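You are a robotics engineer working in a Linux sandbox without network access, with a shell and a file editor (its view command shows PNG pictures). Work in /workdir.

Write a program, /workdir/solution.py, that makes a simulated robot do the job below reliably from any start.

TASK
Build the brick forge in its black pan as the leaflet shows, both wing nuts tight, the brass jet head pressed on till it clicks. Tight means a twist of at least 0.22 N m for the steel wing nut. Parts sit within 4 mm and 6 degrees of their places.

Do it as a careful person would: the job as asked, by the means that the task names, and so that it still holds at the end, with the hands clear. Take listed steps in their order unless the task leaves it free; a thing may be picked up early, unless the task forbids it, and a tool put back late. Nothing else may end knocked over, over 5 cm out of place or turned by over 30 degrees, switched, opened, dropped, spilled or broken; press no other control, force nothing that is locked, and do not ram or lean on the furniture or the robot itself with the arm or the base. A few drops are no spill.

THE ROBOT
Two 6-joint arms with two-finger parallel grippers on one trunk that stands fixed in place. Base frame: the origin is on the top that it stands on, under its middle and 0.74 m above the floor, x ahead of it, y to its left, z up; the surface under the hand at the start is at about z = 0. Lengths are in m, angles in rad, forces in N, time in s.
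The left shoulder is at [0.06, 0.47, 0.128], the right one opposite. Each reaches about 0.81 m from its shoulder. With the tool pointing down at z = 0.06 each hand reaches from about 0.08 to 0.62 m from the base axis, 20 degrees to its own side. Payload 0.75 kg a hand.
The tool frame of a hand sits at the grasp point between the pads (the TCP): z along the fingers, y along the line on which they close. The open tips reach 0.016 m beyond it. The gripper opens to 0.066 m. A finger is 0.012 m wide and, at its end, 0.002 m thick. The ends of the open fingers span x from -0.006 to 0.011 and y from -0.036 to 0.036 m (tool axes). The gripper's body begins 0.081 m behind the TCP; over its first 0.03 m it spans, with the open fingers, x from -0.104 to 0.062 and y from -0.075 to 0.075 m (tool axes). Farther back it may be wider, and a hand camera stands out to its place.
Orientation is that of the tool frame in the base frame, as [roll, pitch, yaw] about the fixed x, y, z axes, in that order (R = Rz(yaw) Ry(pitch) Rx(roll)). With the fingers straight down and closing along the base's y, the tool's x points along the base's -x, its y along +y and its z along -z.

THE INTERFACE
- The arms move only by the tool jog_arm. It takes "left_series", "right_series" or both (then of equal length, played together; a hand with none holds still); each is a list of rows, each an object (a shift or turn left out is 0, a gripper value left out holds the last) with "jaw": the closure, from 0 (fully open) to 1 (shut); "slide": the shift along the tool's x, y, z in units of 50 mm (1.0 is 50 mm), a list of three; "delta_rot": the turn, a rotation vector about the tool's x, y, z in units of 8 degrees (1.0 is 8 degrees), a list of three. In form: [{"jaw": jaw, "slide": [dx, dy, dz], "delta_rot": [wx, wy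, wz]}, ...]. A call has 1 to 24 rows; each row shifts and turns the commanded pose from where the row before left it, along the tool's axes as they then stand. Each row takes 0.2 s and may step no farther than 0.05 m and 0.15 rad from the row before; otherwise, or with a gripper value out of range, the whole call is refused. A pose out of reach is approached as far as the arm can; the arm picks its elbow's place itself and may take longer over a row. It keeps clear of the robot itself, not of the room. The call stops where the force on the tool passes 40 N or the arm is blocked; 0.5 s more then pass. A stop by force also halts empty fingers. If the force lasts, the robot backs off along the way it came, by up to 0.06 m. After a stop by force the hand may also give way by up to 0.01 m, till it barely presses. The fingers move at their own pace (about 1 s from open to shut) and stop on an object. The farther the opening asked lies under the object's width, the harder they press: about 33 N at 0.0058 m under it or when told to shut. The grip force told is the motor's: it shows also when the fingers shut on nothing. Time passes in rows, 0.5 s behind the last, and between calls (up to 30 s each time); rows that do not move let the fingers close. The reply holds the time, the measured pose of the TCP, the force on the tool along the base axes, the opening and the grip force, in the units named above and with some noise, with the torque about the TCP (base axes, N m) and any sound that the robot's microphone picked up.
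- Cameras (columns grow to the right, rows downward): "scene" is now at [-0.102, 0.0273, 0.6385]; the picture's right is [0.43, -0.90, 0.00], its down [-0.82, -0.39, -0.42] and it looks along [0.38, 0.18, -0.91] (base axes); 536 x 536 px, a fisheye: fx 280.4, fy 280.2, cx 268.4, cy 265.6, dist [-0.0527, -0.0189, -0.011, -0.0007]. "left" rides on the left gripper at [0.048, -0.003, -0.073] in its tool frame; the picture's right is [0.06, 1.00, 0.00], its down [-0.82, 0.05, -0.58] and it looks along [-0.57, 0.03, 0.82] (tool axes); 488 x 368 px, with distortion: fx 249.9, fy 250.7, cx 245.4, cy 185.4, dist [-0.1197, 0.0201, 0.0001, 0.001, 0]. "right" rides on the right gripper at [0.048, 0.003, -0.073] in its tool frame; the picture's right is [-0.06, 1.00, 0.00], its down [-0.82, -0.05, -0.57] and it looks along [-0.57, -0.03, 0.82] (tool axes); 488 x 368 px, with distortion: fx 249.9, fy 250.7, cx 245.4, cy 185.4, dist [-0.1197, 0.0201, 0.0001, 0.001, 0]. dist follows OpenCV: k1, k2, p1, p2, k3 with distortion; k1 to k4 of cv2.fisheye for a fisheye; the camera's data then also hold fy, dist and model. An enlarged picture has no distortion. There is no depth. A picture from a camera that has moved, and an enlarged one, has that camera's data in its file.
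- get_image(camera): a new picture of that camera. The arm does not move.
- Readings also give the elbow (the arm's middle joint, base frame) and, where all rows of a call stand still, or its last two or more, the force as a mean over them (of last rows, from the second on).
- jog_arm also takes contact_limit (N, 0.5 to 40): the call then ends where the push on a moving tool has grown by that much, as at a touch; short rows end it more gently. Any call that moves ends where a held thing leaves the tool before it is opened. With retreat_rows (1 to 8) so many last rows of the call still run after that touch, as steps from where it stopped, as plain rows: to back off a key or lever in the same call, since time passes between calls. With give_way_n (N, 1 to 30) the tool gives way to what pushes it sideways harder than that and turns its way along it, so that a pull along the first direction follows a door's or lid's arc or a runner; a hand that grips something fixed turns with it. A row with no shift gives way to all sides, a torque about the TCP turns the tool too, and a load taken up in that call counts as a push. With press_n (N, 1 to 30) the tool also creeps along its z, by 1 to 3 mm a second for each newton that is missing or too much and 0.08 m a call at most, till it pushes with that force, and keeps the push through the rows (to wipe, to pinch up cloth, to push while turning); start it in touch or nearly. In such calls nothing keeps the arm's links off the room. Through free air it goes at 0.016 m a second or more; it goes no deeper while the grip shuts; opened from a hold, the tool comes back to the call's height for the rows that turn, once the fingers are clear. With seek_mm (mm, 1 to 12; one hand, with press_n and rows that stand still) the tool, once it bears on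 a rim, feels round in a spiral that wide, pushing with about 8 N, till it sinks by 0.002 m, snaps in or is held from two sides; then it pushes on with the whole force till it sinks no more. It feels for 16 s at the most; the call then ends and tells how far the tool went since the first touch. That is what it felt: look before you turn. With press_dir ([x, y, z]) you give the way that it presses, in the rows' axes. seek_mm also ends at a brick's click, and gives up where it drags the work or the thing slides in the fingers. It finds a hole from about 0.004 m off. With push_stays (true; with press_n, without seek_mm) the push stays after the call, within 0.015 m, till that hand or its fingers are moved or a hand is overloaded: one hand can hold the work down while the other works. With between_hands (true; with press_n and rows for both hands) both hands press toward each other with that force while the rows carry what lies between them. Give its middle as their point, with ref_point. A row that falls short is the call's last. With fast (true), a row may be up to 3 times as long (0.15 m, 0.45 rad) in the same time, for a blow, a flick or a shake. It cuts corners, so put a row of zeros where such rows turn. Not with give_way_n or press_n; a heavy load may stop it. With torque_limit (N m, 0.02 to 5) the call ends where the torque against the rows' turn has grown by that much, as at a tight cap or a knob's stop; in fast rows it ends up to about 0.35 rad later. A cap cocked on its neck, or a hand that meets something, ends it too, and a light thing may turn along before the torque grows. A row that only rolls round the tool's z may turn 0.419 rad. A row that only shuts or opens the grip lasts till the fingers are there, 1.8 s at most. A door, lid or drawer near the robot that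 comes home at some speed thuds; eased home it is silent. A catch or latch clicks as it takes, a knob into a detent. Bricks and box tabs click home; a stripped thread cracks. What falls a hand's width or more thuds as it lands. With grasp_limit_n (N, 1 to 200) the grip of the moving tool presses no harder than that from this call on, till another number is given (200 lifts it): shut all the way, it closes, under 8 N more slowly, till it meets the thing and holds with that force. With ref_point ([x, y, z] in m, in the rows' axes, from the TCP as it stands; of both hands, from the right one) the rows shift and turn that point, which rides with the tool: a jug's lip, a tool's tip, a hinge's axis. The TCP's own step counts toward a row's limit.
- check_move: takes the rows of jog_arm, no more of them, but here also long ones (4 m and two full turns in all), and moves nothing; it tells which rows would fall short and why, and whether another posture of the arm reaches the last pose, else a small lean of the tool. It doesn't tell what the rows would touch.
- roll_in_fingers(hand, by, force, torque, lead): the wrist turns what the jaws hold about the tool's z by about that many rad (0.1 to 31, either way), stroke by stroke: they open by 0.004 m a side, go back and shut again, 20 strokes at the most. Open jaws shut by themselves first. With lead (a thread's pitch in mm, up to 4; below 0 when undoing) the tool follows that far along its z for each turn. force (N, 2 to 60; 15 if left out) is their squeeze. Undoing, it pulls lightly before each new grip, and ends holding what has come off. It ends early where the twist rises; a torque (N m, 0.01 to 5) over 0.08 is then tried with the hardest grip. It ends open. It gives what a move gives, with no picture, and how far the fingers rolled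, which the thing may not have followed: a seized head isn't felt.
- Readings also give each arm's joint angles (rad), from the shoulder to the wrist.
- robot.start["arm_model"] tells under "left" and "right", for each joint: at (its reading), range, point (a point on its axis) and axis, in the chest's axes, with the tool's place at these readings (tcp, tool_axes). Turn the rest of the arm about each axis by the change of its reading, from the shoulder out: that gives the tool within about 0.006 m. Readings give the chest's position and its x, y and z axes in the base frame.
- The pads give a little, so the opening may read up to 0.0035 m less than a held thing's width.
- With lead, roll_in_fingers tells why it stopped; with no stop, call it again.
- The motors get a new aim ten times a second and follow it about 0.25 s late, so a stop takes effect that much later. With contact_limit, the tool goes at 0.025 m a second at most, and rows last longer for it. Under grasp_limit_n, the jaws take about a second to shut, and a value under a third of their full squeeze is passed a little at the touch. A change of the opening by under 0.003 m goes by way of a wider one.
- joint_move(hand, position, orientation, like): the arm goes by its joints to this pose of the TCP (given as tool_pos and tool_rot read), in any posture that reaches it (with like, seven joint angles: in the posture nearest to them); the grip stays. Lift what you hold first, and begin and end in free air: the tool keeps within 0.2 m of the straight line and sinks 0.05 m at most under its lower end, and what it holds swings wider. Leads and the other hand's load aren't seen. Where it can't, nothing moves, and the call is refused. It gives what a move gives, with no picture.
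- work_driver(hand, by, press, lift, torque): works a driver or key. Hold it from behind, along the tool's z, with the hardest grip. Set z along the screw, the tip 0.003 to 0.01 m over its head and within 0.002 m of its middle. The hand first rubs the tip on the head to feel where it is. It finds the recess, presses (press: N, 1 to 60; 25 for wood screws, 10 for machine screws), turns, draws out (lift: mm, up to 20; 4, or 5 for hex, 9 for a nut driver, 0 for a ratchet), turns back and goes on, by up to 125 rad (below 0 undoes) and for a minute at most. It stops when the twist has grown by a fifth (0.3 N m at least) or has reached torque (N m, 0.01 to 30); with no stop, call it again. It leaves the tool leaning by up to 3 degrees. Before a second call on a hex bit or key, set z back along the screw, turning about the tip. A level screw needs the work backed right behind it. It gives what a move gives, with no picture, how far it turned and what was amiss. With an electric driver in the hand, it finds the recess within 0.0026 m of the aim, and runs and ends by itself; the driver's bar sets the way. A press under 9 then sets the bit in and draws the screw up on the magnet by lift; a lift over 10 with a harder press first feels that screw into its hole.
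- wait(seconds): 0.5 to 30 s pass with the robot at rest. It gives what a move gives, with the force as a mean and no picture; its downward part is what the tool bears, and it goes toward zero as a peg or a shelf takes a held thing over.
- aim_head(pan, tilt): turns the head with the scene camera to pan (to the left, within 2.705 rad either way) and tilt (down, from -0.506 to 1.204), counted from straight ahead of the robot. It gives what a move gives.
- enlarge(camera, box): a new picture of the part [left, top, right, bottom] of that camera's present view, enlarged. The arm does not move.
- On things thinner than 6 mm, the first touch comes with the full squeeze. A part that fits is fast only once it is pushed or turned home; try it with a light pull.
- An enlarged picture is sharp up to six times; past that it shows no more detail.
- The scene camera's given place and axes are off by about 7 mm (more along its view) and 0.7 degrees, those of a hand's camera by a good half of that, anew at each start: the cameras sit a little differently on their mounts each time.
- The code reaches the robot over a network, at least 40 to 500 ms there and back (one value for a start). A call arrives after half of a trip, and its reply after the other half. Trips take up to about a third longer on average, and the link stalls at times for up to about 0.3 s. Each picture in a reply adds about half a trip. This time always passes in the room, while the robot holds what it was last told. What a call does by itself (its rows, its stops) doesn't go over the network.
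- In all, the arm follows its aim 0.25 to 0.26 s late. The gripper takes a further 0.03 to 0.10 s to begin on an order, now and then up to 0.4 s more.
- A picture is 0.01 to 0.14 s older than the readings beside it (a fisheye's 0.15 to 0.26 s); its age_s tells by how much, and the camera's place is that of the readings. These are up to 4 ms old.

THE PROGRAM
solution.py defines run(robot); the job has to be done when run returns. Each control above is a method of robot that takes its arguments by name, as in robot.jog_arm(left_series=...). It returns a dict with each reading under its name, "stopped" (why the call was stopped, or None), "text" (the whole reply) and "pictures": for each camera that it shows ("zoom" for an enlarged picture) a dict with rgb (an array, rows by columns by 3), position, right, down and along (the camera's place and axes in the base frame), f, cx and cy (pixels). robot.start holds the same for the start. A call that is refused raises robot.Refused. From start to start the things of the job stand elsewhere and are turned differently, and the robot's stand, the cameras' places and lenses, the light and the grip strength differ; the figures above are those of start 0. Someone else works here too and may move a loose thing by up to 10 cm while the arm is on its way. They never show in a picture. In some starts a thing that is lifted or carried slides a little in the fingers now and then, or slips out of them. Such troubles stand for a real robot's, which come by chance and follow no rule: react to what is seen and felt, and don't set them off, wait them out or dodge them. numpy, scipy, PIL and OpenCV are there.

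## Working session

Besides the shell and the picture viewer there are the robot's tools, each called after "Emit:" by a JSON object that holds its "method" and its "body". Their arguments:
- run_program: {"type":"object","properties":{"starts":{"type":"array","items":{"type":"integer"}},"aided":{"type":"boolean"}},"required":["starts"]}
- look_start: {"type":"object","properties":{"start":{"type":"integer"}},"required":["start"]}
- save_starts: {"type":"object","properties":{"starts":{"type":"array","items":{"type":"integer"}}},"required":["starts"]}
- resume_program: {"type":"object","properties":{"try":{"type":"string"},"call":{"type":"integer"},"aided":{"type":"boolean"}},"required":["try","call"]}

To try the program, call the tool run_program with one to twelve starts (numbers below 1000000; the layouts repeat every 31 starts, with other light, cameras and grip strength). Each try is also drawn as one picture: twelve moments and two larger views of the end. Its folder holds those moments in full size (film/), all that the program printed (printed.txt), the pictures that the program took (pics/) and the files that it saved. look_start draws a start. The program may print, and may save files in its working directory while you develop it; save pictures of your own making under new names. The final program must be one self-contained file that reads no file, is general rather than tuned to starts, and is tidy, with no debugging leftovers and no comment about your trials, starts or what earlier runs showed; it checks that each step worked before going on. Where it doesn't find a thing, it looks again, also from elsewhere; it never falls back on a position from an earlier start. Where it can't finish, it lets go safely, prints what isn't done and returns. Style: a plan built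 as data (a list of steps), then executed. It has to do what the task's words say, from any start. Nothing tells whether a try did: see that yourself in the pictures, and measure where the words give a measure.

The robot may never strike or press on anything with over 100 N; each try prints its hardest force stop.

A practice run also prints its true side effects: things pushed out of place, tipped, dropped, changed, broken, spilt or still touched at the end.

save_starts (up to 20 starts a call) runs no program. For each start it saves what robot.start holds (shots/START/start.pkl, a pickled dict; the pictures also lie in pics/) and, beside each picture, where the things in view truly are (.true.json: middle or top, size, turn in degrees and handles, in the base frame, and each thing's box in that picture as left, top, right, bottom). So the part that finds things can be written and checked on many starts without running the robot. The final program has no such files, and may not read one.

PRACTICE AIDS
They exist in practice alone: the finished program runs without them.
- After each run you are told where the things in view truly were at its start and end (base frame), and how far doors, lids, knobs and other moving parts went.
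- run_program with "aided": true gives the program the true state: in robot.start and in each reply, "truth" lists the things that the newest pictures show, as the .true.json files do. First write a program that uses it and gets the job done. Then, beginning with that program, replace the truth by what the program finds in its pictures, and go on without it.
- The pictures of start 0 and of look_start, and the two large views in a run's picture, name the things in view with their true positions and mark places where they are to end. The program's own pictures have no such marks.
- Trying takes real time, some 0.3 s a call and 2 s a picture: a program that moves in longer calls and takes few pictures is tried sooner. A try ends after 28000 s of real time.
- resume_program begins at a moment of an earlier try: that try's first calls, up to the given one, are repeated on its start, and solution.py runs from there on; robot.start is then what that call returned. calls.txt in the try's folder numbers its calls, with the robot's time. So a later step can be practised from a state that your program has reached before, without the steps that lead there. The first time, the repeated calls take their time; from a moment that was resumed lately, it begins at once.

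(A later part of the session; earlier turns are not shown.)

View /workdir/runs/002_start0/film.png

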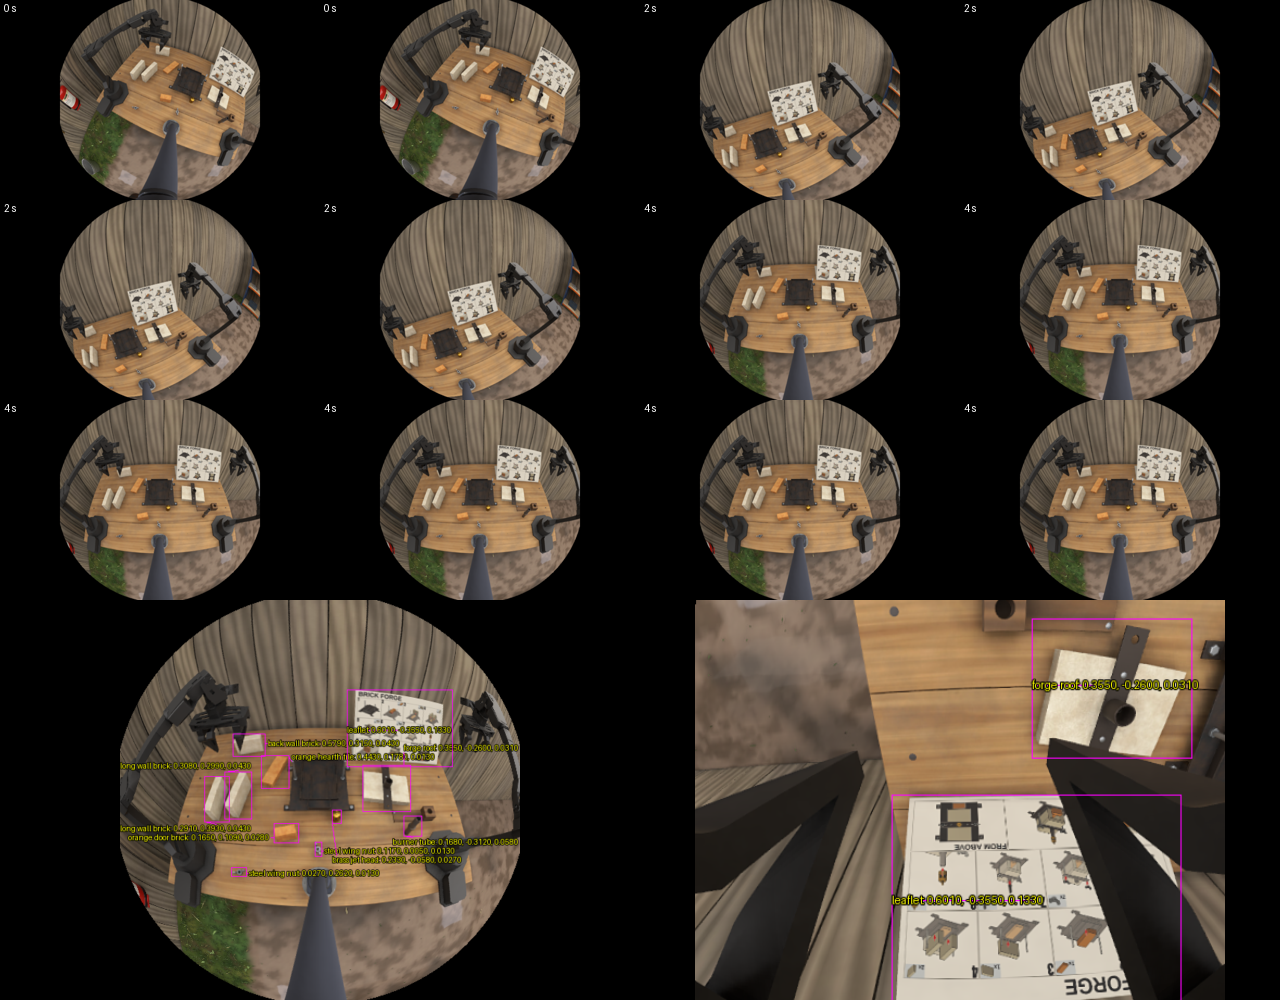

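View /workdir/runs/002_start0/pics/003_zoom.png

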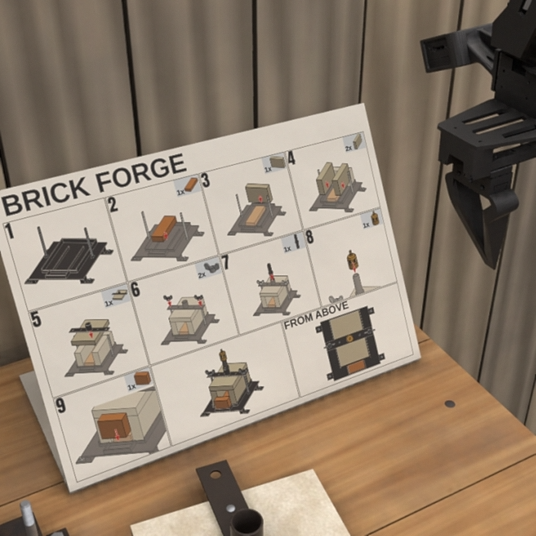

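View /workdir/runs/002_start0/pics/007_zoom.png

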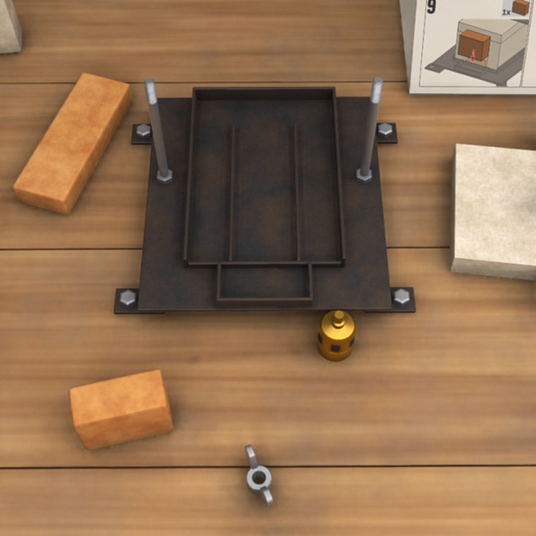

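View /workdir/runs/002_start0/pics/004_zoom.png

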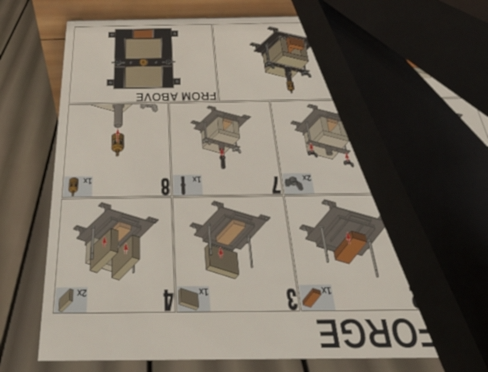

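```bash
cd /workdir; cat > /tmp/sheet.py <<'EOF'
import pickle, numpy as np, json
from PIL import Image, ImageDraw
for part in range(2):
    W=Image.new('RGB',(536*4,430*3))
    for j in range(10):
        i=part*10+j
        s=pickle.load(open(f'shots/{i}/start.pkl','rb'))
        im=Image.fromarray(s['pictures']['scene']['rgb']).crop((0,20,536,450))
        ImageDraw.Draw(im).text((5,5),str(i),fill='yellow')
        W.paste(im,((j%4)*536,(j//4)*430))
    W.save(f'/tmp/sheet{part}.png')
for i in range(20):
    s=pickle.load(open(f'shots/{i}/start.pkl','rb'))
    print(i, s['left_tool_pos'], s['right_tool_pos'], s['head pan, tilt'], s['chest position'], s['arm_model']['left']['point'][0], s['arm_model']['right']['point'][0])
    t=json.load(open(f'shots/{i}/pics/000_scene.true.json'))
    for th in t['things']:
        print('    ',th['name'],th['centre'],th['size'],th['yaw'],th['tilt'])
EOF
python3 /tmp/sheet.py
cat > solution.py <<'EOF'
import numpy as np, pickle
from PIL import Image
def run(robot):
    r = robot.aim_head(pan=-0.45, tilt=0.7)
    for y in (185,245,305):
        for x in (170,225,280):
            r = robot.enlarge(camera='scene', box=[x,y,x+70,y+70])
    r = robot.aim_head(pan=-0.7, tilt=1.1)
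    r = robot.enlarge(camera='scene', box=[188,188,348,348])
    r = robot.enlarge(camera='right', box=[230,0,480,180])
EOF
```

```text
0 [0.268, 0.2312, 0.3296] [0.301, -0.4702, 0.3254] [0.44, 1.136] [-0.0001, 0.0002, 0.1281] [0.06, 0.47, -0.048] [0.06, -0.47, -0.048]
     orange hearth tile [0.443, 0.178, 0.013] [0.052, 0.15, 0.025] 71.0 0
     back wall brick [0.579, 0.315, 0.043] [0.126, 0.032, 0.085] -83.0 0
     long wall brick [0.308, 0.299, 0.043] [0.032, 0.15, 0.085] -101.0 0
     long wall brick [0.291, 0.393, 0.043] [0.032, 0.15, 0.085] -93.0 0
     orange door brick [0.165, 0.109, 0.028] [0.07, 0.032, 0.055] 103.0 0
     forge roof [0.355, -0.26, 0.031] [0.206, 0.183, 0.061] 173.0 0
     burner tube [0.168, -0.312, 0.058] [0.029, 0.029, 0.115] -127.0 0
     steel wing nut [0.117, 0.005, 0.013] [0.047, 0.019, 0.025] 21.0 0
     steel wing nut [0.027, 0.262, 0.013] [0.047, 0.019, 0.025] -72.0 0
     brass jet head [0.233, -0.058, 0.027] [0.03, 0.03, 0.054] -38.0 0
     leaflet [0.601, -0.355, 0.133] [0.42, 0.193, 0.265] -91.0 0
1 [0.3018, 0.1843, 0.3222] [0.2865, -0.0374, 0.2794] [0.131, 0.738] [-0.0, -0.0002, 0.1279] [0.06, 0.47, -0.048] [0.06, -0.47, -0.048]
     orange hearth tile [0.228, 0.119, 0.013] [0.052, 0.15, 0.025] -18.0 0
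     back wall brick [0.314, 0.413, 0.043] [0.126, 0.032, 0.085] -2.0 0
     long wall brick [0.352, 0.29, 0.043] [0.032, 0.15, 0.085] -116.0 0
     long wall brick [0.481, 0.213, 0.043] [0.032, 0.15, 0.085] -9.0 0
     orange door brick [0.221, -0.06, 0.028] [0.07, 0.032, 0.055] 118.0 0
     forge roof [0.357, -0.41, 0.031] [0.206, 0.183, 0.061] 176.0 0
     burner tube [0.399, -0.174, 0.058] [0.029, 0.029, 0.115] -79.0 0
     steel wing nut [0.144, -0.02, 0.013] [0.047, 0.019, 0.025] 84.0 0
     steel wing nut [0.23, 0.253, 0.013] [0.047, 0.019, 0.025] -15.0 0
     brass jet head [0.295, -0.236, 0.027] [0.03, 0.03, 0.054] -169.0 0
     leaflet [0.599, -0.249, 0.133] [0.42, 0.193, 0.265] -95.0 0
2 [0.3207, 0.1485, 0.2803] [0.2747, -0.088, 0.2801] [0.178, 1.007] [-0.0001, -0.0, 0.128] [0.06, 0.47, -0.048] [0.06, -0.47, -0.048]
     orange hearth tile [0.37, 0.148, 0.012] [0.052, 0.15, 0.025] -113.0 1
     back wall brick [0.575, 0.227, 0.043] [0.126, 0.032, 0.085] -175.0 0
     long wall brick [0.376, 0.262, 0.043] [0.032, 0.15, 0.085] 109.0 0
     long wall brick [0.376, 0.36, 0.043] [0.032, 0.15, 0.085] -98.0 0
     orange door brick [0.063, -0.194, 0.028] [0.07, 0.032, 0.055] 149.0 0
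     forge roof [0.383, -0.214, 0.031] [0.206, 0.183, 0.061] 68.0 0
     burner tube [0.145, -0.318, 0.058] [0.029, 0.029, 0.115] 54.0 0
     steel wing nut [0.202, 0.22, 0.013] [0.047, 0.019, 0.025] 166.0 0
     steel wing nut [0.614, 0.289, 0.013] [0.047, 0.019, 0.025] 19.0 0
     brass jet head [0.396, -0.421, 0.027] [0.03, 0.03, 0.054] -173.0 0
     leaflet [0.631, -0.279, 0.133] [0.42, 0.193, 0.265] -89.0 0
3 [0.3169, 0.2728, 0.2808] [0.3005, -0.47, 0.3248] [0.466, 1.201] [0.0001, -0.0001, 0.1279] [0.06, 0.47, -0.048] [0.06, -0.47, -0.048]
     orange hearth tile [0.324, 0.228, 0.013] [0.052, 0.15, 0.025] -36.0 0
     back wall brick [0.299, 0.433, 0.043] [0.126, 0.032, 0.085] -114.0 0
     long wall brick [0.503, 0.44, 0.043] [0.032, 0.15, 0.085] -85.0 0
     long wall brick [0.56, 0.251, 0.043] [0.032, 0.15, 0.085] 40.0 0
     orange door brick [0.092, -0.207, 0.028] [0.07, 0.032, 0.055] 103.0 0
     forge roof [0.341, -0.134, 0.031] [0.206, 0.183, 0.061] 8.0 0
     burner tube [-0.004, -0.269, 0.058] [0.029, 0.029, 0.115] -126.0 0
     steel wing nut [0.173, 0.087, 0.013] [0.047, 0.019, 0.025] 129.0 0
     steel wing nut [0.062, 0.131, 0.013] [0.047, 0.019, 0.025] -172.0 0
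     brass jet head [0.323, -0.336, 0.027] [0.03, 0.03, 0.054] 13.0 0
     leaflet [0.578, -0.249, 0.133] [0.42, 0.193, 0.265] -88.0 0
4 [0.2708, 0.0993, 0.28] [0.2595, -0.1263, 0.3148] [-0.04, 0.838] [-0.0, 0.0, 0.1281] [0.06, 0.47, -0.048] [0.06, -0.47, -0.048]
     orange hearth tile [0.184, -0.034, 0.013] [0.052, 0.15, 0.025] -165.0 0
     back wall brick [0.201, 0.18, 0.043] [0.126, 0.032, 0.085] -61.0 0
     long wall brick [0.403, 0.211, 0.043] [0.032, 0.15, 0.085] 136.0 0
     long wall brick [0.433, 0.429, 0.043] [0.032, 0.15, 0.085] -92.0 0
     orange door brick [0.225, -0.232, 0.028] [0.07, 0.032, 0.055] 70.0 0
     forge roof [0.407, -0.212, 0.031] [0.206, 0.183, 0.061] -85.0 0
     burner tube [0.235, -0.362, 0.064] [0.029, 0.029, 0.115] 114.0 0
     steel wing nut [0.178, 0.293, 0.013] [0.047, 0.019, 0.025] -105.0 0
     steel wing nut [0.215, 0.381, 0.013] [0.047, 0.019, 0.025] 150.0 0
     brass jet head [0.044, -0.272, 0.027] [0.03, 0.03, 0.054] -67.0 0
     leaflet [0.621, -0.259, 0.133] [0.42, 0.193, 0.265] -90.0 0
5 [0.2978, 0.1903, 0.2803] [0.2857, -0.0439, 0.279] [-0.187, 1.201] [-0.0001, -0.0002, 0.1281] [0.06, 0.47, -0.048] [0.06, -0.47, -0.048]
     orange hearth tile [0.166, 0.28, 0.013] [0.052, 0.15, 0.025] -34.0 0
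     back wall brick [0.559, 0.112, 0.043] [0.126, 0.032, 0.085] 172.0 0
     long wall brick [0.357, 0.244, 0.043] [0.032, 0.15, 0.085] -94.0 0
     long wall brick [0.311, 0.406, 0.043] [0.032, 0.15, 0.085] -176.0 0
     orange door brick [0.146, 0.13, 0.028] [0.07, 0.032, 0.055] -135.0 0
     forge roof [0.385, -0.334, 0.031] [0.206, 0.183, 0.061] -95.0 0
     burner tube [0.225, -0.179, 0.058] [0.029, 0.029, 0.115] -57.0 0
     steel wing nut [0.104, -0.01, 0.013] [0.047, 0.019, 0.025] 47.0 0
     steel wing nut [0.183, -0.064, 0.013] [0.047, 0.019, 0.025] -104.0 0
     brass jet head [0.139, -0.174, 0.027] [0.03, 0.03, 0.054] 43.0 0
6 [0.285, 0.0498, 0.2792] [0.3961, -0.4693, 0.2722] [-0.382, 1.201] [-0.0, 0.0001, 0.128] [0.06, 0.47, -0.048] [0.06, -0.47, -0.048]
     orange hearth tile [0.115, 0.148, 0.013] [0.052, 0.15, 0.025] -144.0 0
     back wall brick [0.296, 0.18, 0.043] [0.126, 0.032, 0.085] -69.0 0
     long wall brick [0.175, 0.317, 0.043] [0.032, 0.15, 0.085] -172.0 0
     long wall brick [0.467, 0.247, 0.043] [0.032, 0.15, 0.085] -79.0 0
     orange door brick [0.367, -0.414, 0.028] [0.07, 0.032, 0.055] 179.0 0
     forge roof [0.386, -0.251, 0.031] [0.206, 0.183, 0.061] 86.0 0
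     burner tube [0.403, -0.536, 0.058] [0.029, 0.029, 0.115] 177.0 0
     steel wing nut [0.328, 0.323, 0.013] [0.047, 0.019, 0.025] 79.0 0
     steel wing nut [0.141, 0.02, 0.013] [0.047, 0.019, 0.025] 41.0 0
     brass jet head [0.201, -0.257, 0.03] [0.03, 0.03, 0.054] -22.0 13
     leaflet [0.612, -0.359, 0.133] [0.42, 0.193, 0.265] -86.0 0
7 [0.3013, 0.1847, 0.315] [0.2745, -0.0895, 0.2796] [-0.01, 1.04] [0.0003, 0.0001, 0.1279] [0.06, 0.47, -0.048] [0.06, -0.47, -0.048]
     orange hearth tile [0.192, 0.243, 0.013] [0.052, 0.15, 0.025] 135.0 0
     back wall brick [0.333, 0.292, 0.043] [0.126, 0.032, 0.085] 103.0 0
     long wall brick [0.137, 0.073, 0.043] [0.032, 0.15, 0.085] 41.0 0
     long wall brick [0.476, 0.208, 0.043] [0.032, 0.15, 0.085] -129.0 0
     orange door brick [0.195, -0.056, 0.028] [0.07, 0.032, 0.055] 53.0 0
     forge roof [0.366, -0.247, 0.031] [0.206, 0.183, 0.061] -80.0 0
     burner tube [0.338, -0.461, 0.058] [0.029, 0.029, 0.115] -88.0 0
     steel wing nut [0.564, 0.359, 0.013] [0.047, 0.019, 0.025] 146.0 0
     steel wing nut [0.472, 0.357, 0.013] [0.047, 0.019, 0.025] 138.0 0
     brass jet head [0.134, -0.218, 0.027] [0.03, 0.03, 0.054] -129.0 0
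     leaflet [0.617, -0.215, 0.133] [0.42, 0.193, 0.265] -88.0 0
8 [0.3562, 0.6822, 0.2687] [0.2902, -0.2013, 0.2807] [-0.283, 1.033] [0.0001, 0.0, 0.128] [0.06, 0.47, -0.048] [0.06, -0.47, -0.048]
     orange hearth tile [0.396, 0.222, 0.013] [0.052, 0.15, 0.025] 78.0 0
     back wall brick [0.585, 0.089, 0.043] [0.126, 0.032, 0.085] 1.0 0
     long wall brick [0.601, 0.205, 0.043] [0.032, 0.15, 0.085] 178.0 0
     long wall brick [0.471, 0.374, 0.043] [0.032, 0.15, 0.085] 106.0 0
     orange door brick [0.248, -0.475, 0.028] [0.07, 0.032, 0.055] -153.0 0
     forge roof [0.385, -0.252, 0.031] [0.206, 0.183, 0.061] 5.0 0
     burner tube [0.228, -0.329, 0.064] [0.029, 0.029, 0.115] -174.0 0
     steel wing nut [0.403, 0.141, 0.013] [0.047, 0.019, 0.025] 119.0 0
     steel wing nut [0.15, 0.113, 0.013] [0.047, 0.019, 0.025] -179.0 0
     brass jet head [0.159, -0.237, 0.027] [0.03, 0.03, 0.054] -5.0 0
     leaflet [0.617, -0.239, 0.133] [0.42, 0.193, 0.265] -91.0 0
9 [0.2928, 0.1981, 0.2807] [0.2821, -0.0582, 0.2793] [-0.183, 1.178] [-0.0, -0.0002, 0.1281] [0.06, 0.47, -0.048] [0.06, -0.47, -0.048]
     orange hearth tile [0.454, 0.228, 0.013] [0.052, 0.15, 0.025] 90.0 0
     back wall brick [0.155, 0.041, 0.043] [0.126, 0.032, 0.085] 72.0 0
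     long wall brick [0.243, 0.26, 0.043] [0.032, 0.15, 0.085] -81.0 0
     long wall brick [0.535, 0.368, 0.043] [0.032, 0.15, 0.085] 92.0 0
     orange door brick [0.064, -0.212, 0.028] [0.07, 0.032, 0.055] -1.0 0
     forge roof [0.356, -0.144, 0.031] [0.206, 0.183, 0.061] 167.0 0
     burner tube [0.181, -0.206, 0.058] [0.029, 0.029, 0.115] 60.0 0
     steel wing nut [0.327, 0.385, 0.013] [0.047, 0.019, 0.025] -71.0 0
     steel wing nut [0.162, 0.374, 0.013] [0.047, 0.019, 0.025] -156.0 0
     brass jet head [0.178, -0.059, 0.027] [0.03, 0.03, 0.054] 114.0 0
10 [0.2783, 0.0767, 0.2799] [0.3062, -0.1758, 0.3057] [0.138, 1.014] [-0.0, 0.0, 0.128] [0.06, 0.47, -0.048] [0.06, -0.47, -0.048]
     orange hearth tile [0.16, -0.061, 0.013] [0.052, 0.15, 0.025] 148.0 0
     back wall brick [0.597, 0.262, 0.043] [0.126, 0.032, 0.085] 119.0 0
     long wall brick [0.149, 0.125, 0.043] [0.032, 0.15, 0.085] -161.0 0
     long wall brick [0.326, 0.379, 0.043] [0.032, 0.15, 0.085] 147.0 0
     orange door brick [0.207, -0.207, 0.028] [0.07, 0.032, 0.055] -96.0 0
     forge roof [0.371, -0.154, 0.031] [0.206, 0.183, 0.061] 13.0 0
     burner tube [0.193, -0.394, 0.058] [0.029, 0.029, 0.115] 115.0 0
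     steel wing nut [0.516, 0.054, 0.013] [0.047, 0.019, 0.025] -106.0 0
     steel wing nut [0.185, 0.288, 0.013] [0.047, 0.019, 0.025] -145.0 0
     brass jet head [0.336, -0.494, 0.027] [0.03, 0.03, 0.054] 137.0 0
     leaflet [0.623, -0.342, 0.133] [0.42, 0.193, 0.265] -92.0 0
11 [0.2729, 0.0946, 0.2799] [0.3093, -0.1711, 0.2807] [-0.337, 1.201] [0.0001, -0.0002, 0.1278] [0.06, 0.47, -0.048] [0.06, -0.47, -0.048]
     orange hearth tile [0.144, 0.065, 0.013] [0.052, 0.15, 0.025] -173.0 0
     back wall brick [0.551, 0.024, 0.043] [0.126, 0.032, 0.085] 107.0 0
     long wall brick [0.185, 0.26, 0.043] [0.032, 0.15, 0.085] 23.0 0
     long wall brick [0.393, 0.331, 0.043] [0.032, 0.15, 0.085] -147.0 0
     orange door brick [0.086, -0.241, 0.028] [0.07, 0.032, 0.055] -144.0 0
     forge roof [0.38, -0.236, 0.031] [0.206, 0.183, 0.061] 98.0 0
     burner tube [0.353, -0.414, 0.058] [0.029, 0.029, 0.115] 93.0 0
     steel wing nut [0.21, -0.08, 0.013] [0.047, 0.019, 0.025] 21.0 0
     steel wing nut [0.382, 0.191, 0.013] [0.047, 0.019, 0.025] 74.0 0
     brass jet head [0.126, -0.356, 0.027] [0.03, 0.03, 0.054] 32.0 0
     leaflet [0.608, -0.315, 0.133] [0.42, 0.193, 0.265] -87.0 0
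12 [0.2917, 0.2998, 0.3474] [0.3003, -0.4696, 0.325] [0.028, 1.133] [-0.0, 0.0001, 0.128] [0.06, 0.47, -0.048] [0.06, -0.47, -0.048]
     orange hearth tile [0.401, 0.181, 0.013] [0.052, 0.15, 0.025] -13.0 0
     back wall brick [0.272, 0.212, 0.043] [0.126, 0.032, 0.085] -174.0 0
     long wall brick [0.096, 0.246, 0.043] [0.032, 0.15, 0.085] -55.0 0
     long wall brick [0.233, 0.462, 0.043] [0.032, 0.15, 0.085] -160.0 0
     orange door brick [0.181, -0.113, 0.028] [0.07, 0.032, 0.055] -31.0 0
     forge roof [0.376, -0.197, 0.031] [0.206, 0.183, 0.061] -4.0 0
     burner tube [0.196, -0.23, 0.058] [0.029, 0.029, 0.115] 42.0 0
     steel wing nut [0.151, 0.092, 0.013] [0.047, 0.019, 0.025] -102.0 0
     steel wing nut [0.382, 0.437, 0.013] [0.047, 0.019, 0.025] -8.0 0
     brass jet head [0.404, -0.366, 0.027] [0.03, 0.03, 0.054] -167.0 0
     leaflet [0.62, -0.286, 0.133] [0.42, 0.193, 0.265] -93.0 0
13 [0.3318, 0.2546, 0.281] [0.2848, -0.0461, 0.2796] [0.195, 0.972] [0.0001, 0.0, 0.1281] [0.06, 0.47, -0.048] [0.06, -0.47, -0.048]
     orange hearth tile [0.33, 0.211, 0.013] [0.052, 0.15, 0.025] -105.0 0
     back wall brick [0.202, 0.31, 0.043] [0.126, 0.032, 0.085] -97.0 0
     long wall brick [0.034, 0.251, 0.043] [0.032, 0.15, 0.085] -38.0 0
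     long wall brick [0.424, 0.517, 0.043] [0.032, 0.15, 0.085] -35.0 0
     orange door brick [0.153, -0.34, 0.028] [0.07, 0.032, 0.055] -83.0 0
     forge roof [0.331, -0.244, 0.031] [0.206, 0.183, 0.061] -170.0 0
     burner tube [0.113, -0.155, 0.058] [0.029, 0.029, 0.115] -31.0 0
     steel wing nut [0.206, 0.131, 0.013] [0.047, 0.019, 0.025] -1.0 0
     steel wing nut [0.464, 0.332, 0.013] [0.047, 0.019, 0.025] -120.0 0
     brass jet head [0.217, -0.04, 0.027] [0.03, 0.03, 0.054] -111.0 0
     leaflet [0.607, -0.222, 0.133] [0.42, 0.193, 0.265] -94.0 0
14 [0.2831, 0.0553, 0.2801] [0.3074, -0.1735, 0.2806] [-0.031, 1.201] [-0.0, -0.0002, 0.1279] [0.06, 0.47, -0.048] [0.06, -0.47, -0.048]
     orange hearth tile [0.178, -0.058, 0.013] [0.052, 0.15, 0.025] -15.0 0
     back wall brick [0.369, 0.211, 0.043] [0.126, 0.032, 0.085] 178.0 0
     long wall brick [0.325, 0.091, 0.043] [0.032, 0.15, 0.085] 82.0 0
     long wall brick [0.187, 0.281, 0.043] [0.032, 0.15, 0.085] -170.0 0
     orange door brick [0.189, -0.198, 0.028] [0.07, 0.032, 0.055] 17.0 0
     forge roof [0.391, -0.371, 0.031] [0.206, 0.183, 0.061] -87.0 0
     burner tube [0.227, -0.405, 0.064] [0.029, 0.029, 0.115] -81.0 0
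     steel wing nut [0.16, 0.081, 0.013] [0.047, 0.019, 0.025] -111.0 0
     steel wing nut [0.614, 0.229, 0.013] [0.047, 0.019, 0.025] -172.0 0
     brass jet head [0.341, -0.169, 0.027] [0.03, 0.03, 0.054] -109.0 0
     leaflet [0.625, -0.255, 0.133] [0.42, 0.193, 0.265] -87.0 0
15 [0.3346, 0.2504, 0.2812] [0.285, -0.0461, 0.2798] [-0.276, 0.813] [-0.0, -0.0001, 0.128] [0.06, 0.47, -0.048] [0.06, -0.47, -0.048]
     orange hearth tile [0.138, 0.095, 0.013] [0.052, 0.15, 0.025] 78.0 0
     back wall brick [0.395, 0.298, 0.043] [0.126, 0.032, 0.085] 10.0 0
     long wall brick [0.222, 0.28, 0.043] [0.032, 0.15, 0.085] -144.0 0
     long wall brick [0.526, 0.289, 0.043] [0.032, 0.15, 0.085] -14.0 0
     orange door brick [0.17, -0.199, 0.028] [0.07, 0.032, 0.055] 177.0 0
     forge roof [0.38, -0.138, 0.031] [0.206, 0.183, 0.061] 0.0 0
     burner tube [0.392, -0.351, 0.058] [0.029, 0.029, 0.115] 80.0 0
     steel wing nut [0.525, 0.142, 0.013] [0.047, 0.019, 0.025] -40.0 0
     steel wing nut [0.36, 0.418, 0.013] [0.047, 0.019, 0.025] -151.0 0
     brass jet head [0.149, -0.263, 0.027] [0.03, 0.03, 0.054] -30.0 0
     leaflet [0.621, -0.215, 0.133] [0.42, 0.193, 0.265] -89.0 0
16 [0.2706, 0.0996, 0.2798] [0.3267, -0.1335, 0.2799] [-0.096, 0.986] [-0.0002, 0.0, 0.128] [0.06, 0.47, -0.048] [0.06, -0.47, -0.048]
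     orange hearth tile [0.355, 0.293, 0.013] [0.052, 0.15, 0.025] -93.0 0
     back wall brick [0.546, 0.198, 0.043] [0.126, 0.032, 0.085] 12.0 0
     long wall brick [0.165, 0.071, 0.043] [0.032, 0.15, 0.085] -130.0 0
     long wall brick [0.06, 0.211, 0.043] [0.032, 0.15, 0.085] -89.0 0
     orange door brick [0.172, -0.266, 0.028] [0.07, 0.032, 0.055] 61.0 0
     forge roof [0.374, -0.256, 0.031] [0.206, 0.183, 0.061] -168.0 0
     burner tube [0.428, -0.408, 0.058] [0.029, 0.029, 0.115] -164.0 0
     steel wing nut [0.256, 0.381, 0.013] [0.047, 0.019, 0.025] -172.0 0
     steel wing nut [0.282, 0.155, 0.013] [0.047, 0.019, 0.025] 103.0 0
     brass jet head [0.159, -0.341, 0.027] [0.03, 0.03, 0.054] 132.0 0
     leaflet [0.611, -0.331, 0.133] [0.42, 0.193, 0.265] -90.0 0
17 [0.308, 0.1729, 0.2811] [0.2787, -0.0743, 0.2793] [0.005, 0.983] [-0.0001, -0.0001, 0.128] [0.06, 0.47, -0.048] [0.06, -0.47, -0.048]
     orange hearth tile [0.554, 0.236, 0.013] [0.052, 0.15, 0.025] 163.0 0
     back wall brick [0.567, 0.053, 0.043] [0.126, 0.032, 0.085] 167.0 0
     long wall brick [0.086, 0.176, 0.043] [0.032, 0.15, 0.085] -58.0 0
     long wall brick [0.276, 0.281, 0.043] [0.032, 0.15, 0.085] -123.0 0
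     orange door brick [0.123, -0.317, 0.028] [0.07, 0.032, 0.055] 105.0 0
     forge roof [0.391, -0.239, 0.031] [0.206, 0.183, 0.061] 172.0 0
     burner tube [0.303, -0.406, 0.058] [0.029, 0.029, 0.115] -44.0 0
     steel wing nut [0.206, 0.139, 0.013] [0.047, 0.019, 0.025] -124.0 0
     steel wing nut [0.216, 0.406, 0.013] [0.047, 0.019, 0.025] -115.0 0
     brass jet head [0.177, -0.099, 0.027] [0.03, 0.03, 0.054] -152.0 0
     leaflet [0.629, -0.224, 0.133] [0.42, 0.193, 0.265] -89.0 0
18 [0.2778, 0.0788, 0.2797] [0.3073, -0.1742, 0.2809] [0.0, 0.911] [-0.0003, -0.0, 0.1281] [0.06, 0.47, -0.048] [0.06, -0.47, -0.048]
     orange hearth tile [0.248, 0.409, 0.013] [0.052, 0.15, 0.025] 103.0 0
     back wall brick [0.571, 0.124, 0.043] [0.126, 0.032, 0.085] -74.0 0
     long wall brick [0.183, 0.267, 0.043] [0.032, 0.15, 0.085] 51.0 0
     long wall brick [0.528, 0.359, 0.043] [0.032, 0.15, 0.085] -112.0 0
     orange door brick [0.436, -0.441, 0.028] [0.07, 0.032, 0.055] -171.0 0
     forge roof [0.39, -0.245, 0.031] [0.206, 0.183, 0.061] 84.0 0
     burner tube [0.244, -0.532, 0.058] [0.029, 0.029, 0.115] -115.0 0
     steel wing nut [0.21, 0.01, 0.013] [0.047, 0.019, 0.025] 27.0 0
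     steel wing nut [0.207, 0.075, 0.013] [0.047, 0.019, 0.025] -54.0 0
     brass jet head [0.125, -0.1, 0.027] [0.03, 0.03, 0.054] 22.0 0
     leaflet [0.618, -0.276, 0.133] [0.42, 0.193, 0.265] -90.0 0
19 [0.3087, 0.1725, 0.2805] [0.2711, -0.099, 0.2799] [-0.161, 0.873] [-0.0001, -0.0, 0.1279] [0.06, 0.47, -0.048] [0.06, -0.47, -0.048]
     orange hearth tile [0.365, 0.152, 0.013] [0.052, 0.15, 0.025] 79.0 0
     back wall brick [0.32, 0.431, 0.043] [0.126, 0.032, 0.085] -7.0 0
     long wall brick [0.27, 0.303, 0.043] [0.032, 0.15, 0.085] -102.0 0
     long wall brick [0.527, 0.231, 0.043] [0.032, 0.15, 0.085] 45.0 0
     orange door brick [0.192, -0.064, 0.028] [0.07, 0.032, 0.055] -145.0 0
     forge roof [0.4, -0.285, 0.031] [0.206, 0.183, 0.061] -90.0 0
     burner tube [0.318, -0.43, 0.058] [0.029, 0.029, 0.115] 178.0 0
     steel wing nut [0.161, 0.084, 0.013] [0.047, 0.019, 0.025] 112.0 0
     steel wing nut [0.037, 0.186, 0.013] [0.047, 0.019, 0.025] -135.0 0
     brass jet head [0.202, -0.219, 0.027] [0.03, 0.03, 0.054] 84.0 0
     leaflet [0.619, -0.234, 0.133] [0.42, 0.193, 0.265] -93.0 0
```

Emit:
{"method": "run_program", "body": {"starts": [0], "aided": true}}

```text
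start 0: the program ran to its end; ended at 5 s after 13 calls; force stops 0; side effects: none; picture: runs/003_start0/film.png
truly, at the start (base frame, m): orange hearth tile middle [0.443, 0.178, 0.013], turned 71.0 degrees; back wall brick middle [0.579, 0.315, 0.043], turned -83.0 degrees; long wall brick middle [0.308, 0.299, 0.043], turned -101.0 degrees; long wall brick middle [0.291, 0.393, 0.043], turned -93.0 degrees; orange door brick middle [0.165, 0.109, 0.028], turned 103.0 degrees; forge roof middle [0.355, -0.26, 0.031], turned 173.0 degrees; burner tube middle [0.168, -0.312, 0.058], turned -127.0 degrees; steel wing nut middle [0.117, 0.005, 0.013], turned 21.0 degrees; steel wing nut middle [0.027, 0.262, 0.013], turned -72.0 degrees; brass jet head middle [0.233, -0.058, 0.027], turned -38.0 degrees; leaflet middle [0.601, -0.355, 0.133], turned -91.0 degrees
truly, at the end (base frame, m): orange hearth tile middle [0.443, 0.178, 0.013], turned 71.0 degrees; back wall brick middle [0.579, 0.315, 0.043], turned -83.0 degrees; long wall brick middle [0.308, 0.299, 0.043], turned -101.0 degrees; long wall brick middle [0.291, 0.393, 0.043], turned -93.0 degrees; orange door brick middle [0.165, 0.109, 0.028], turned 103.0 degrees; forge roof middle [0.355, -0.26, 0.031], turned 173.0 degrees; burner tube middle [0.168, -0.312, 0.058], turned -127.0 degrees; steel wing nut middle [0.117, 0.005, 0.013], turned 21.0 degrees; steel wing nut middle [0.027, 0.262, 0.013], turned -72.0 degrees; brass jet head middle [0.233, -0.058, 0.027], turned -38.0 degrees; leaflet middle [0.601, -0.355, 0.133], turned -91.0 degrees
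```

View /tmp/sheet0.png

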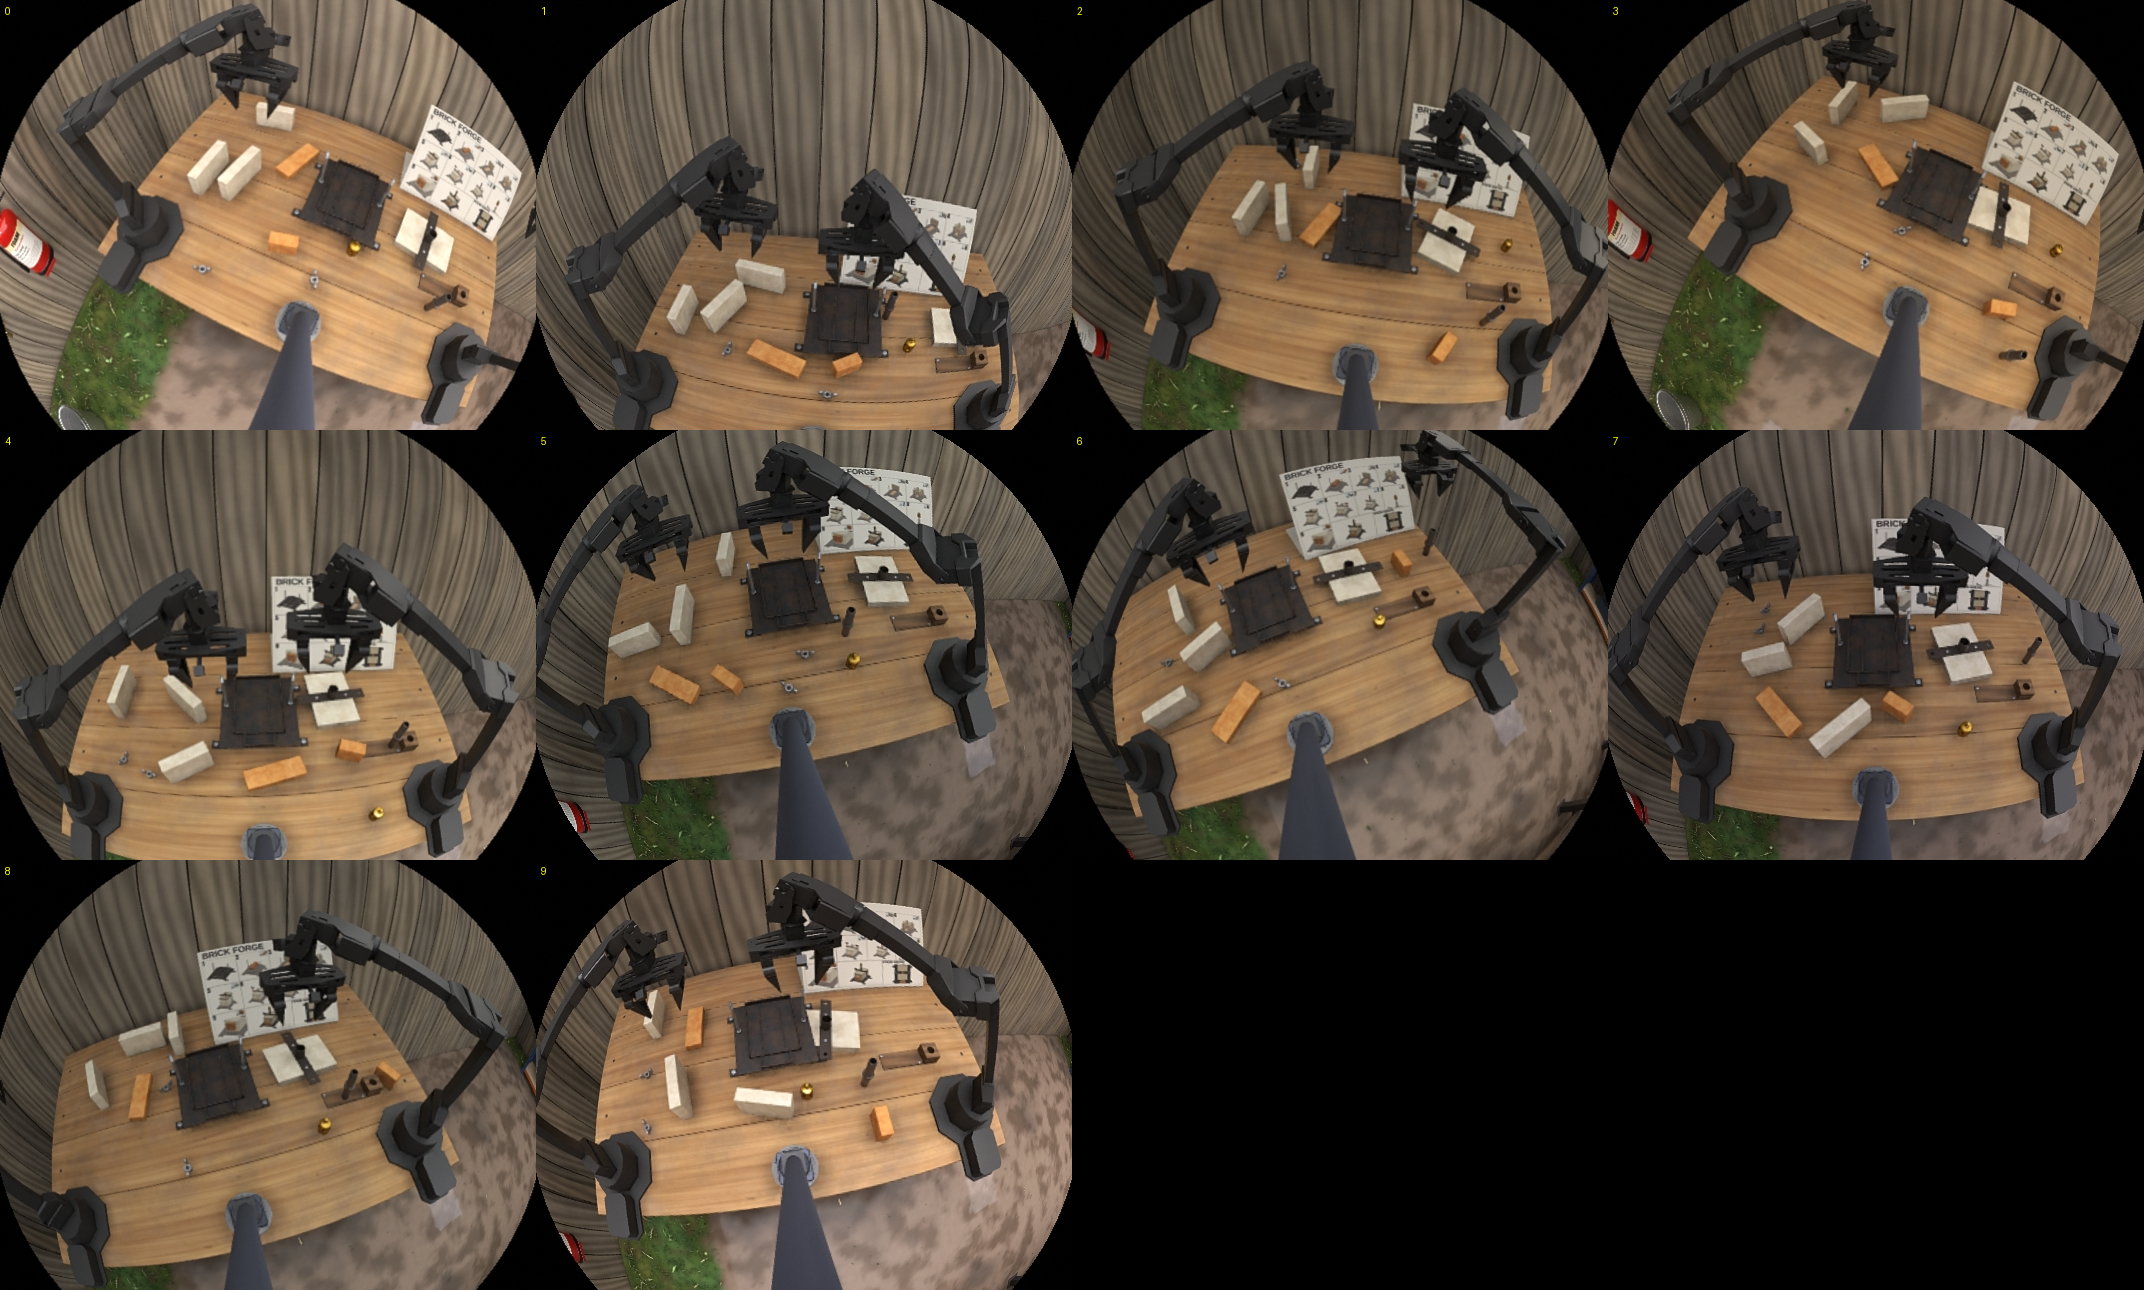

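```bash
cd /workdir; ls runs/003_start0/pics; python3 - <<'EOF'
from PIL import Image
W=Image.new('RGB',(536*3,536*3))
for k in range(9):
    W.paste(Image.open(f'runs/003_start0/pics/{k+2:03d}_zoom.png'),((k%3)*536,(k//3)*536))
W.save('/tmp/a.png')
W=Image.new('RGB',(536*2,536))
W.paste(Image.open(f'runs/003_start0/pics/012_zoom.png'),(0,0))
W.paste(Image.open(f'runs/003_start0/pics/013_zoom.png'),(536,0))
W.save('/tmp/b.png')
EOF
```

```text
000_left.json
000_left.png
000_right.json
000_right.png
000_scene.json
000_scene.png
002_zoom.json
002_zoom.png
003_zoom.json
003_zoom.png
004_zoom.json
004_zoom.png
005_zoom.json
005_zoom.png
006_zoom.json
006_zoom.png
007_zoom.json
007_zoom.png
008_zoom.json
008_zoom.png
009_zoom.json
009_zoom.png
010_zoom.json
010_zoom.png
012_zoom.json
012_zoom.png
013_zoom.json
013_zoom.png
```

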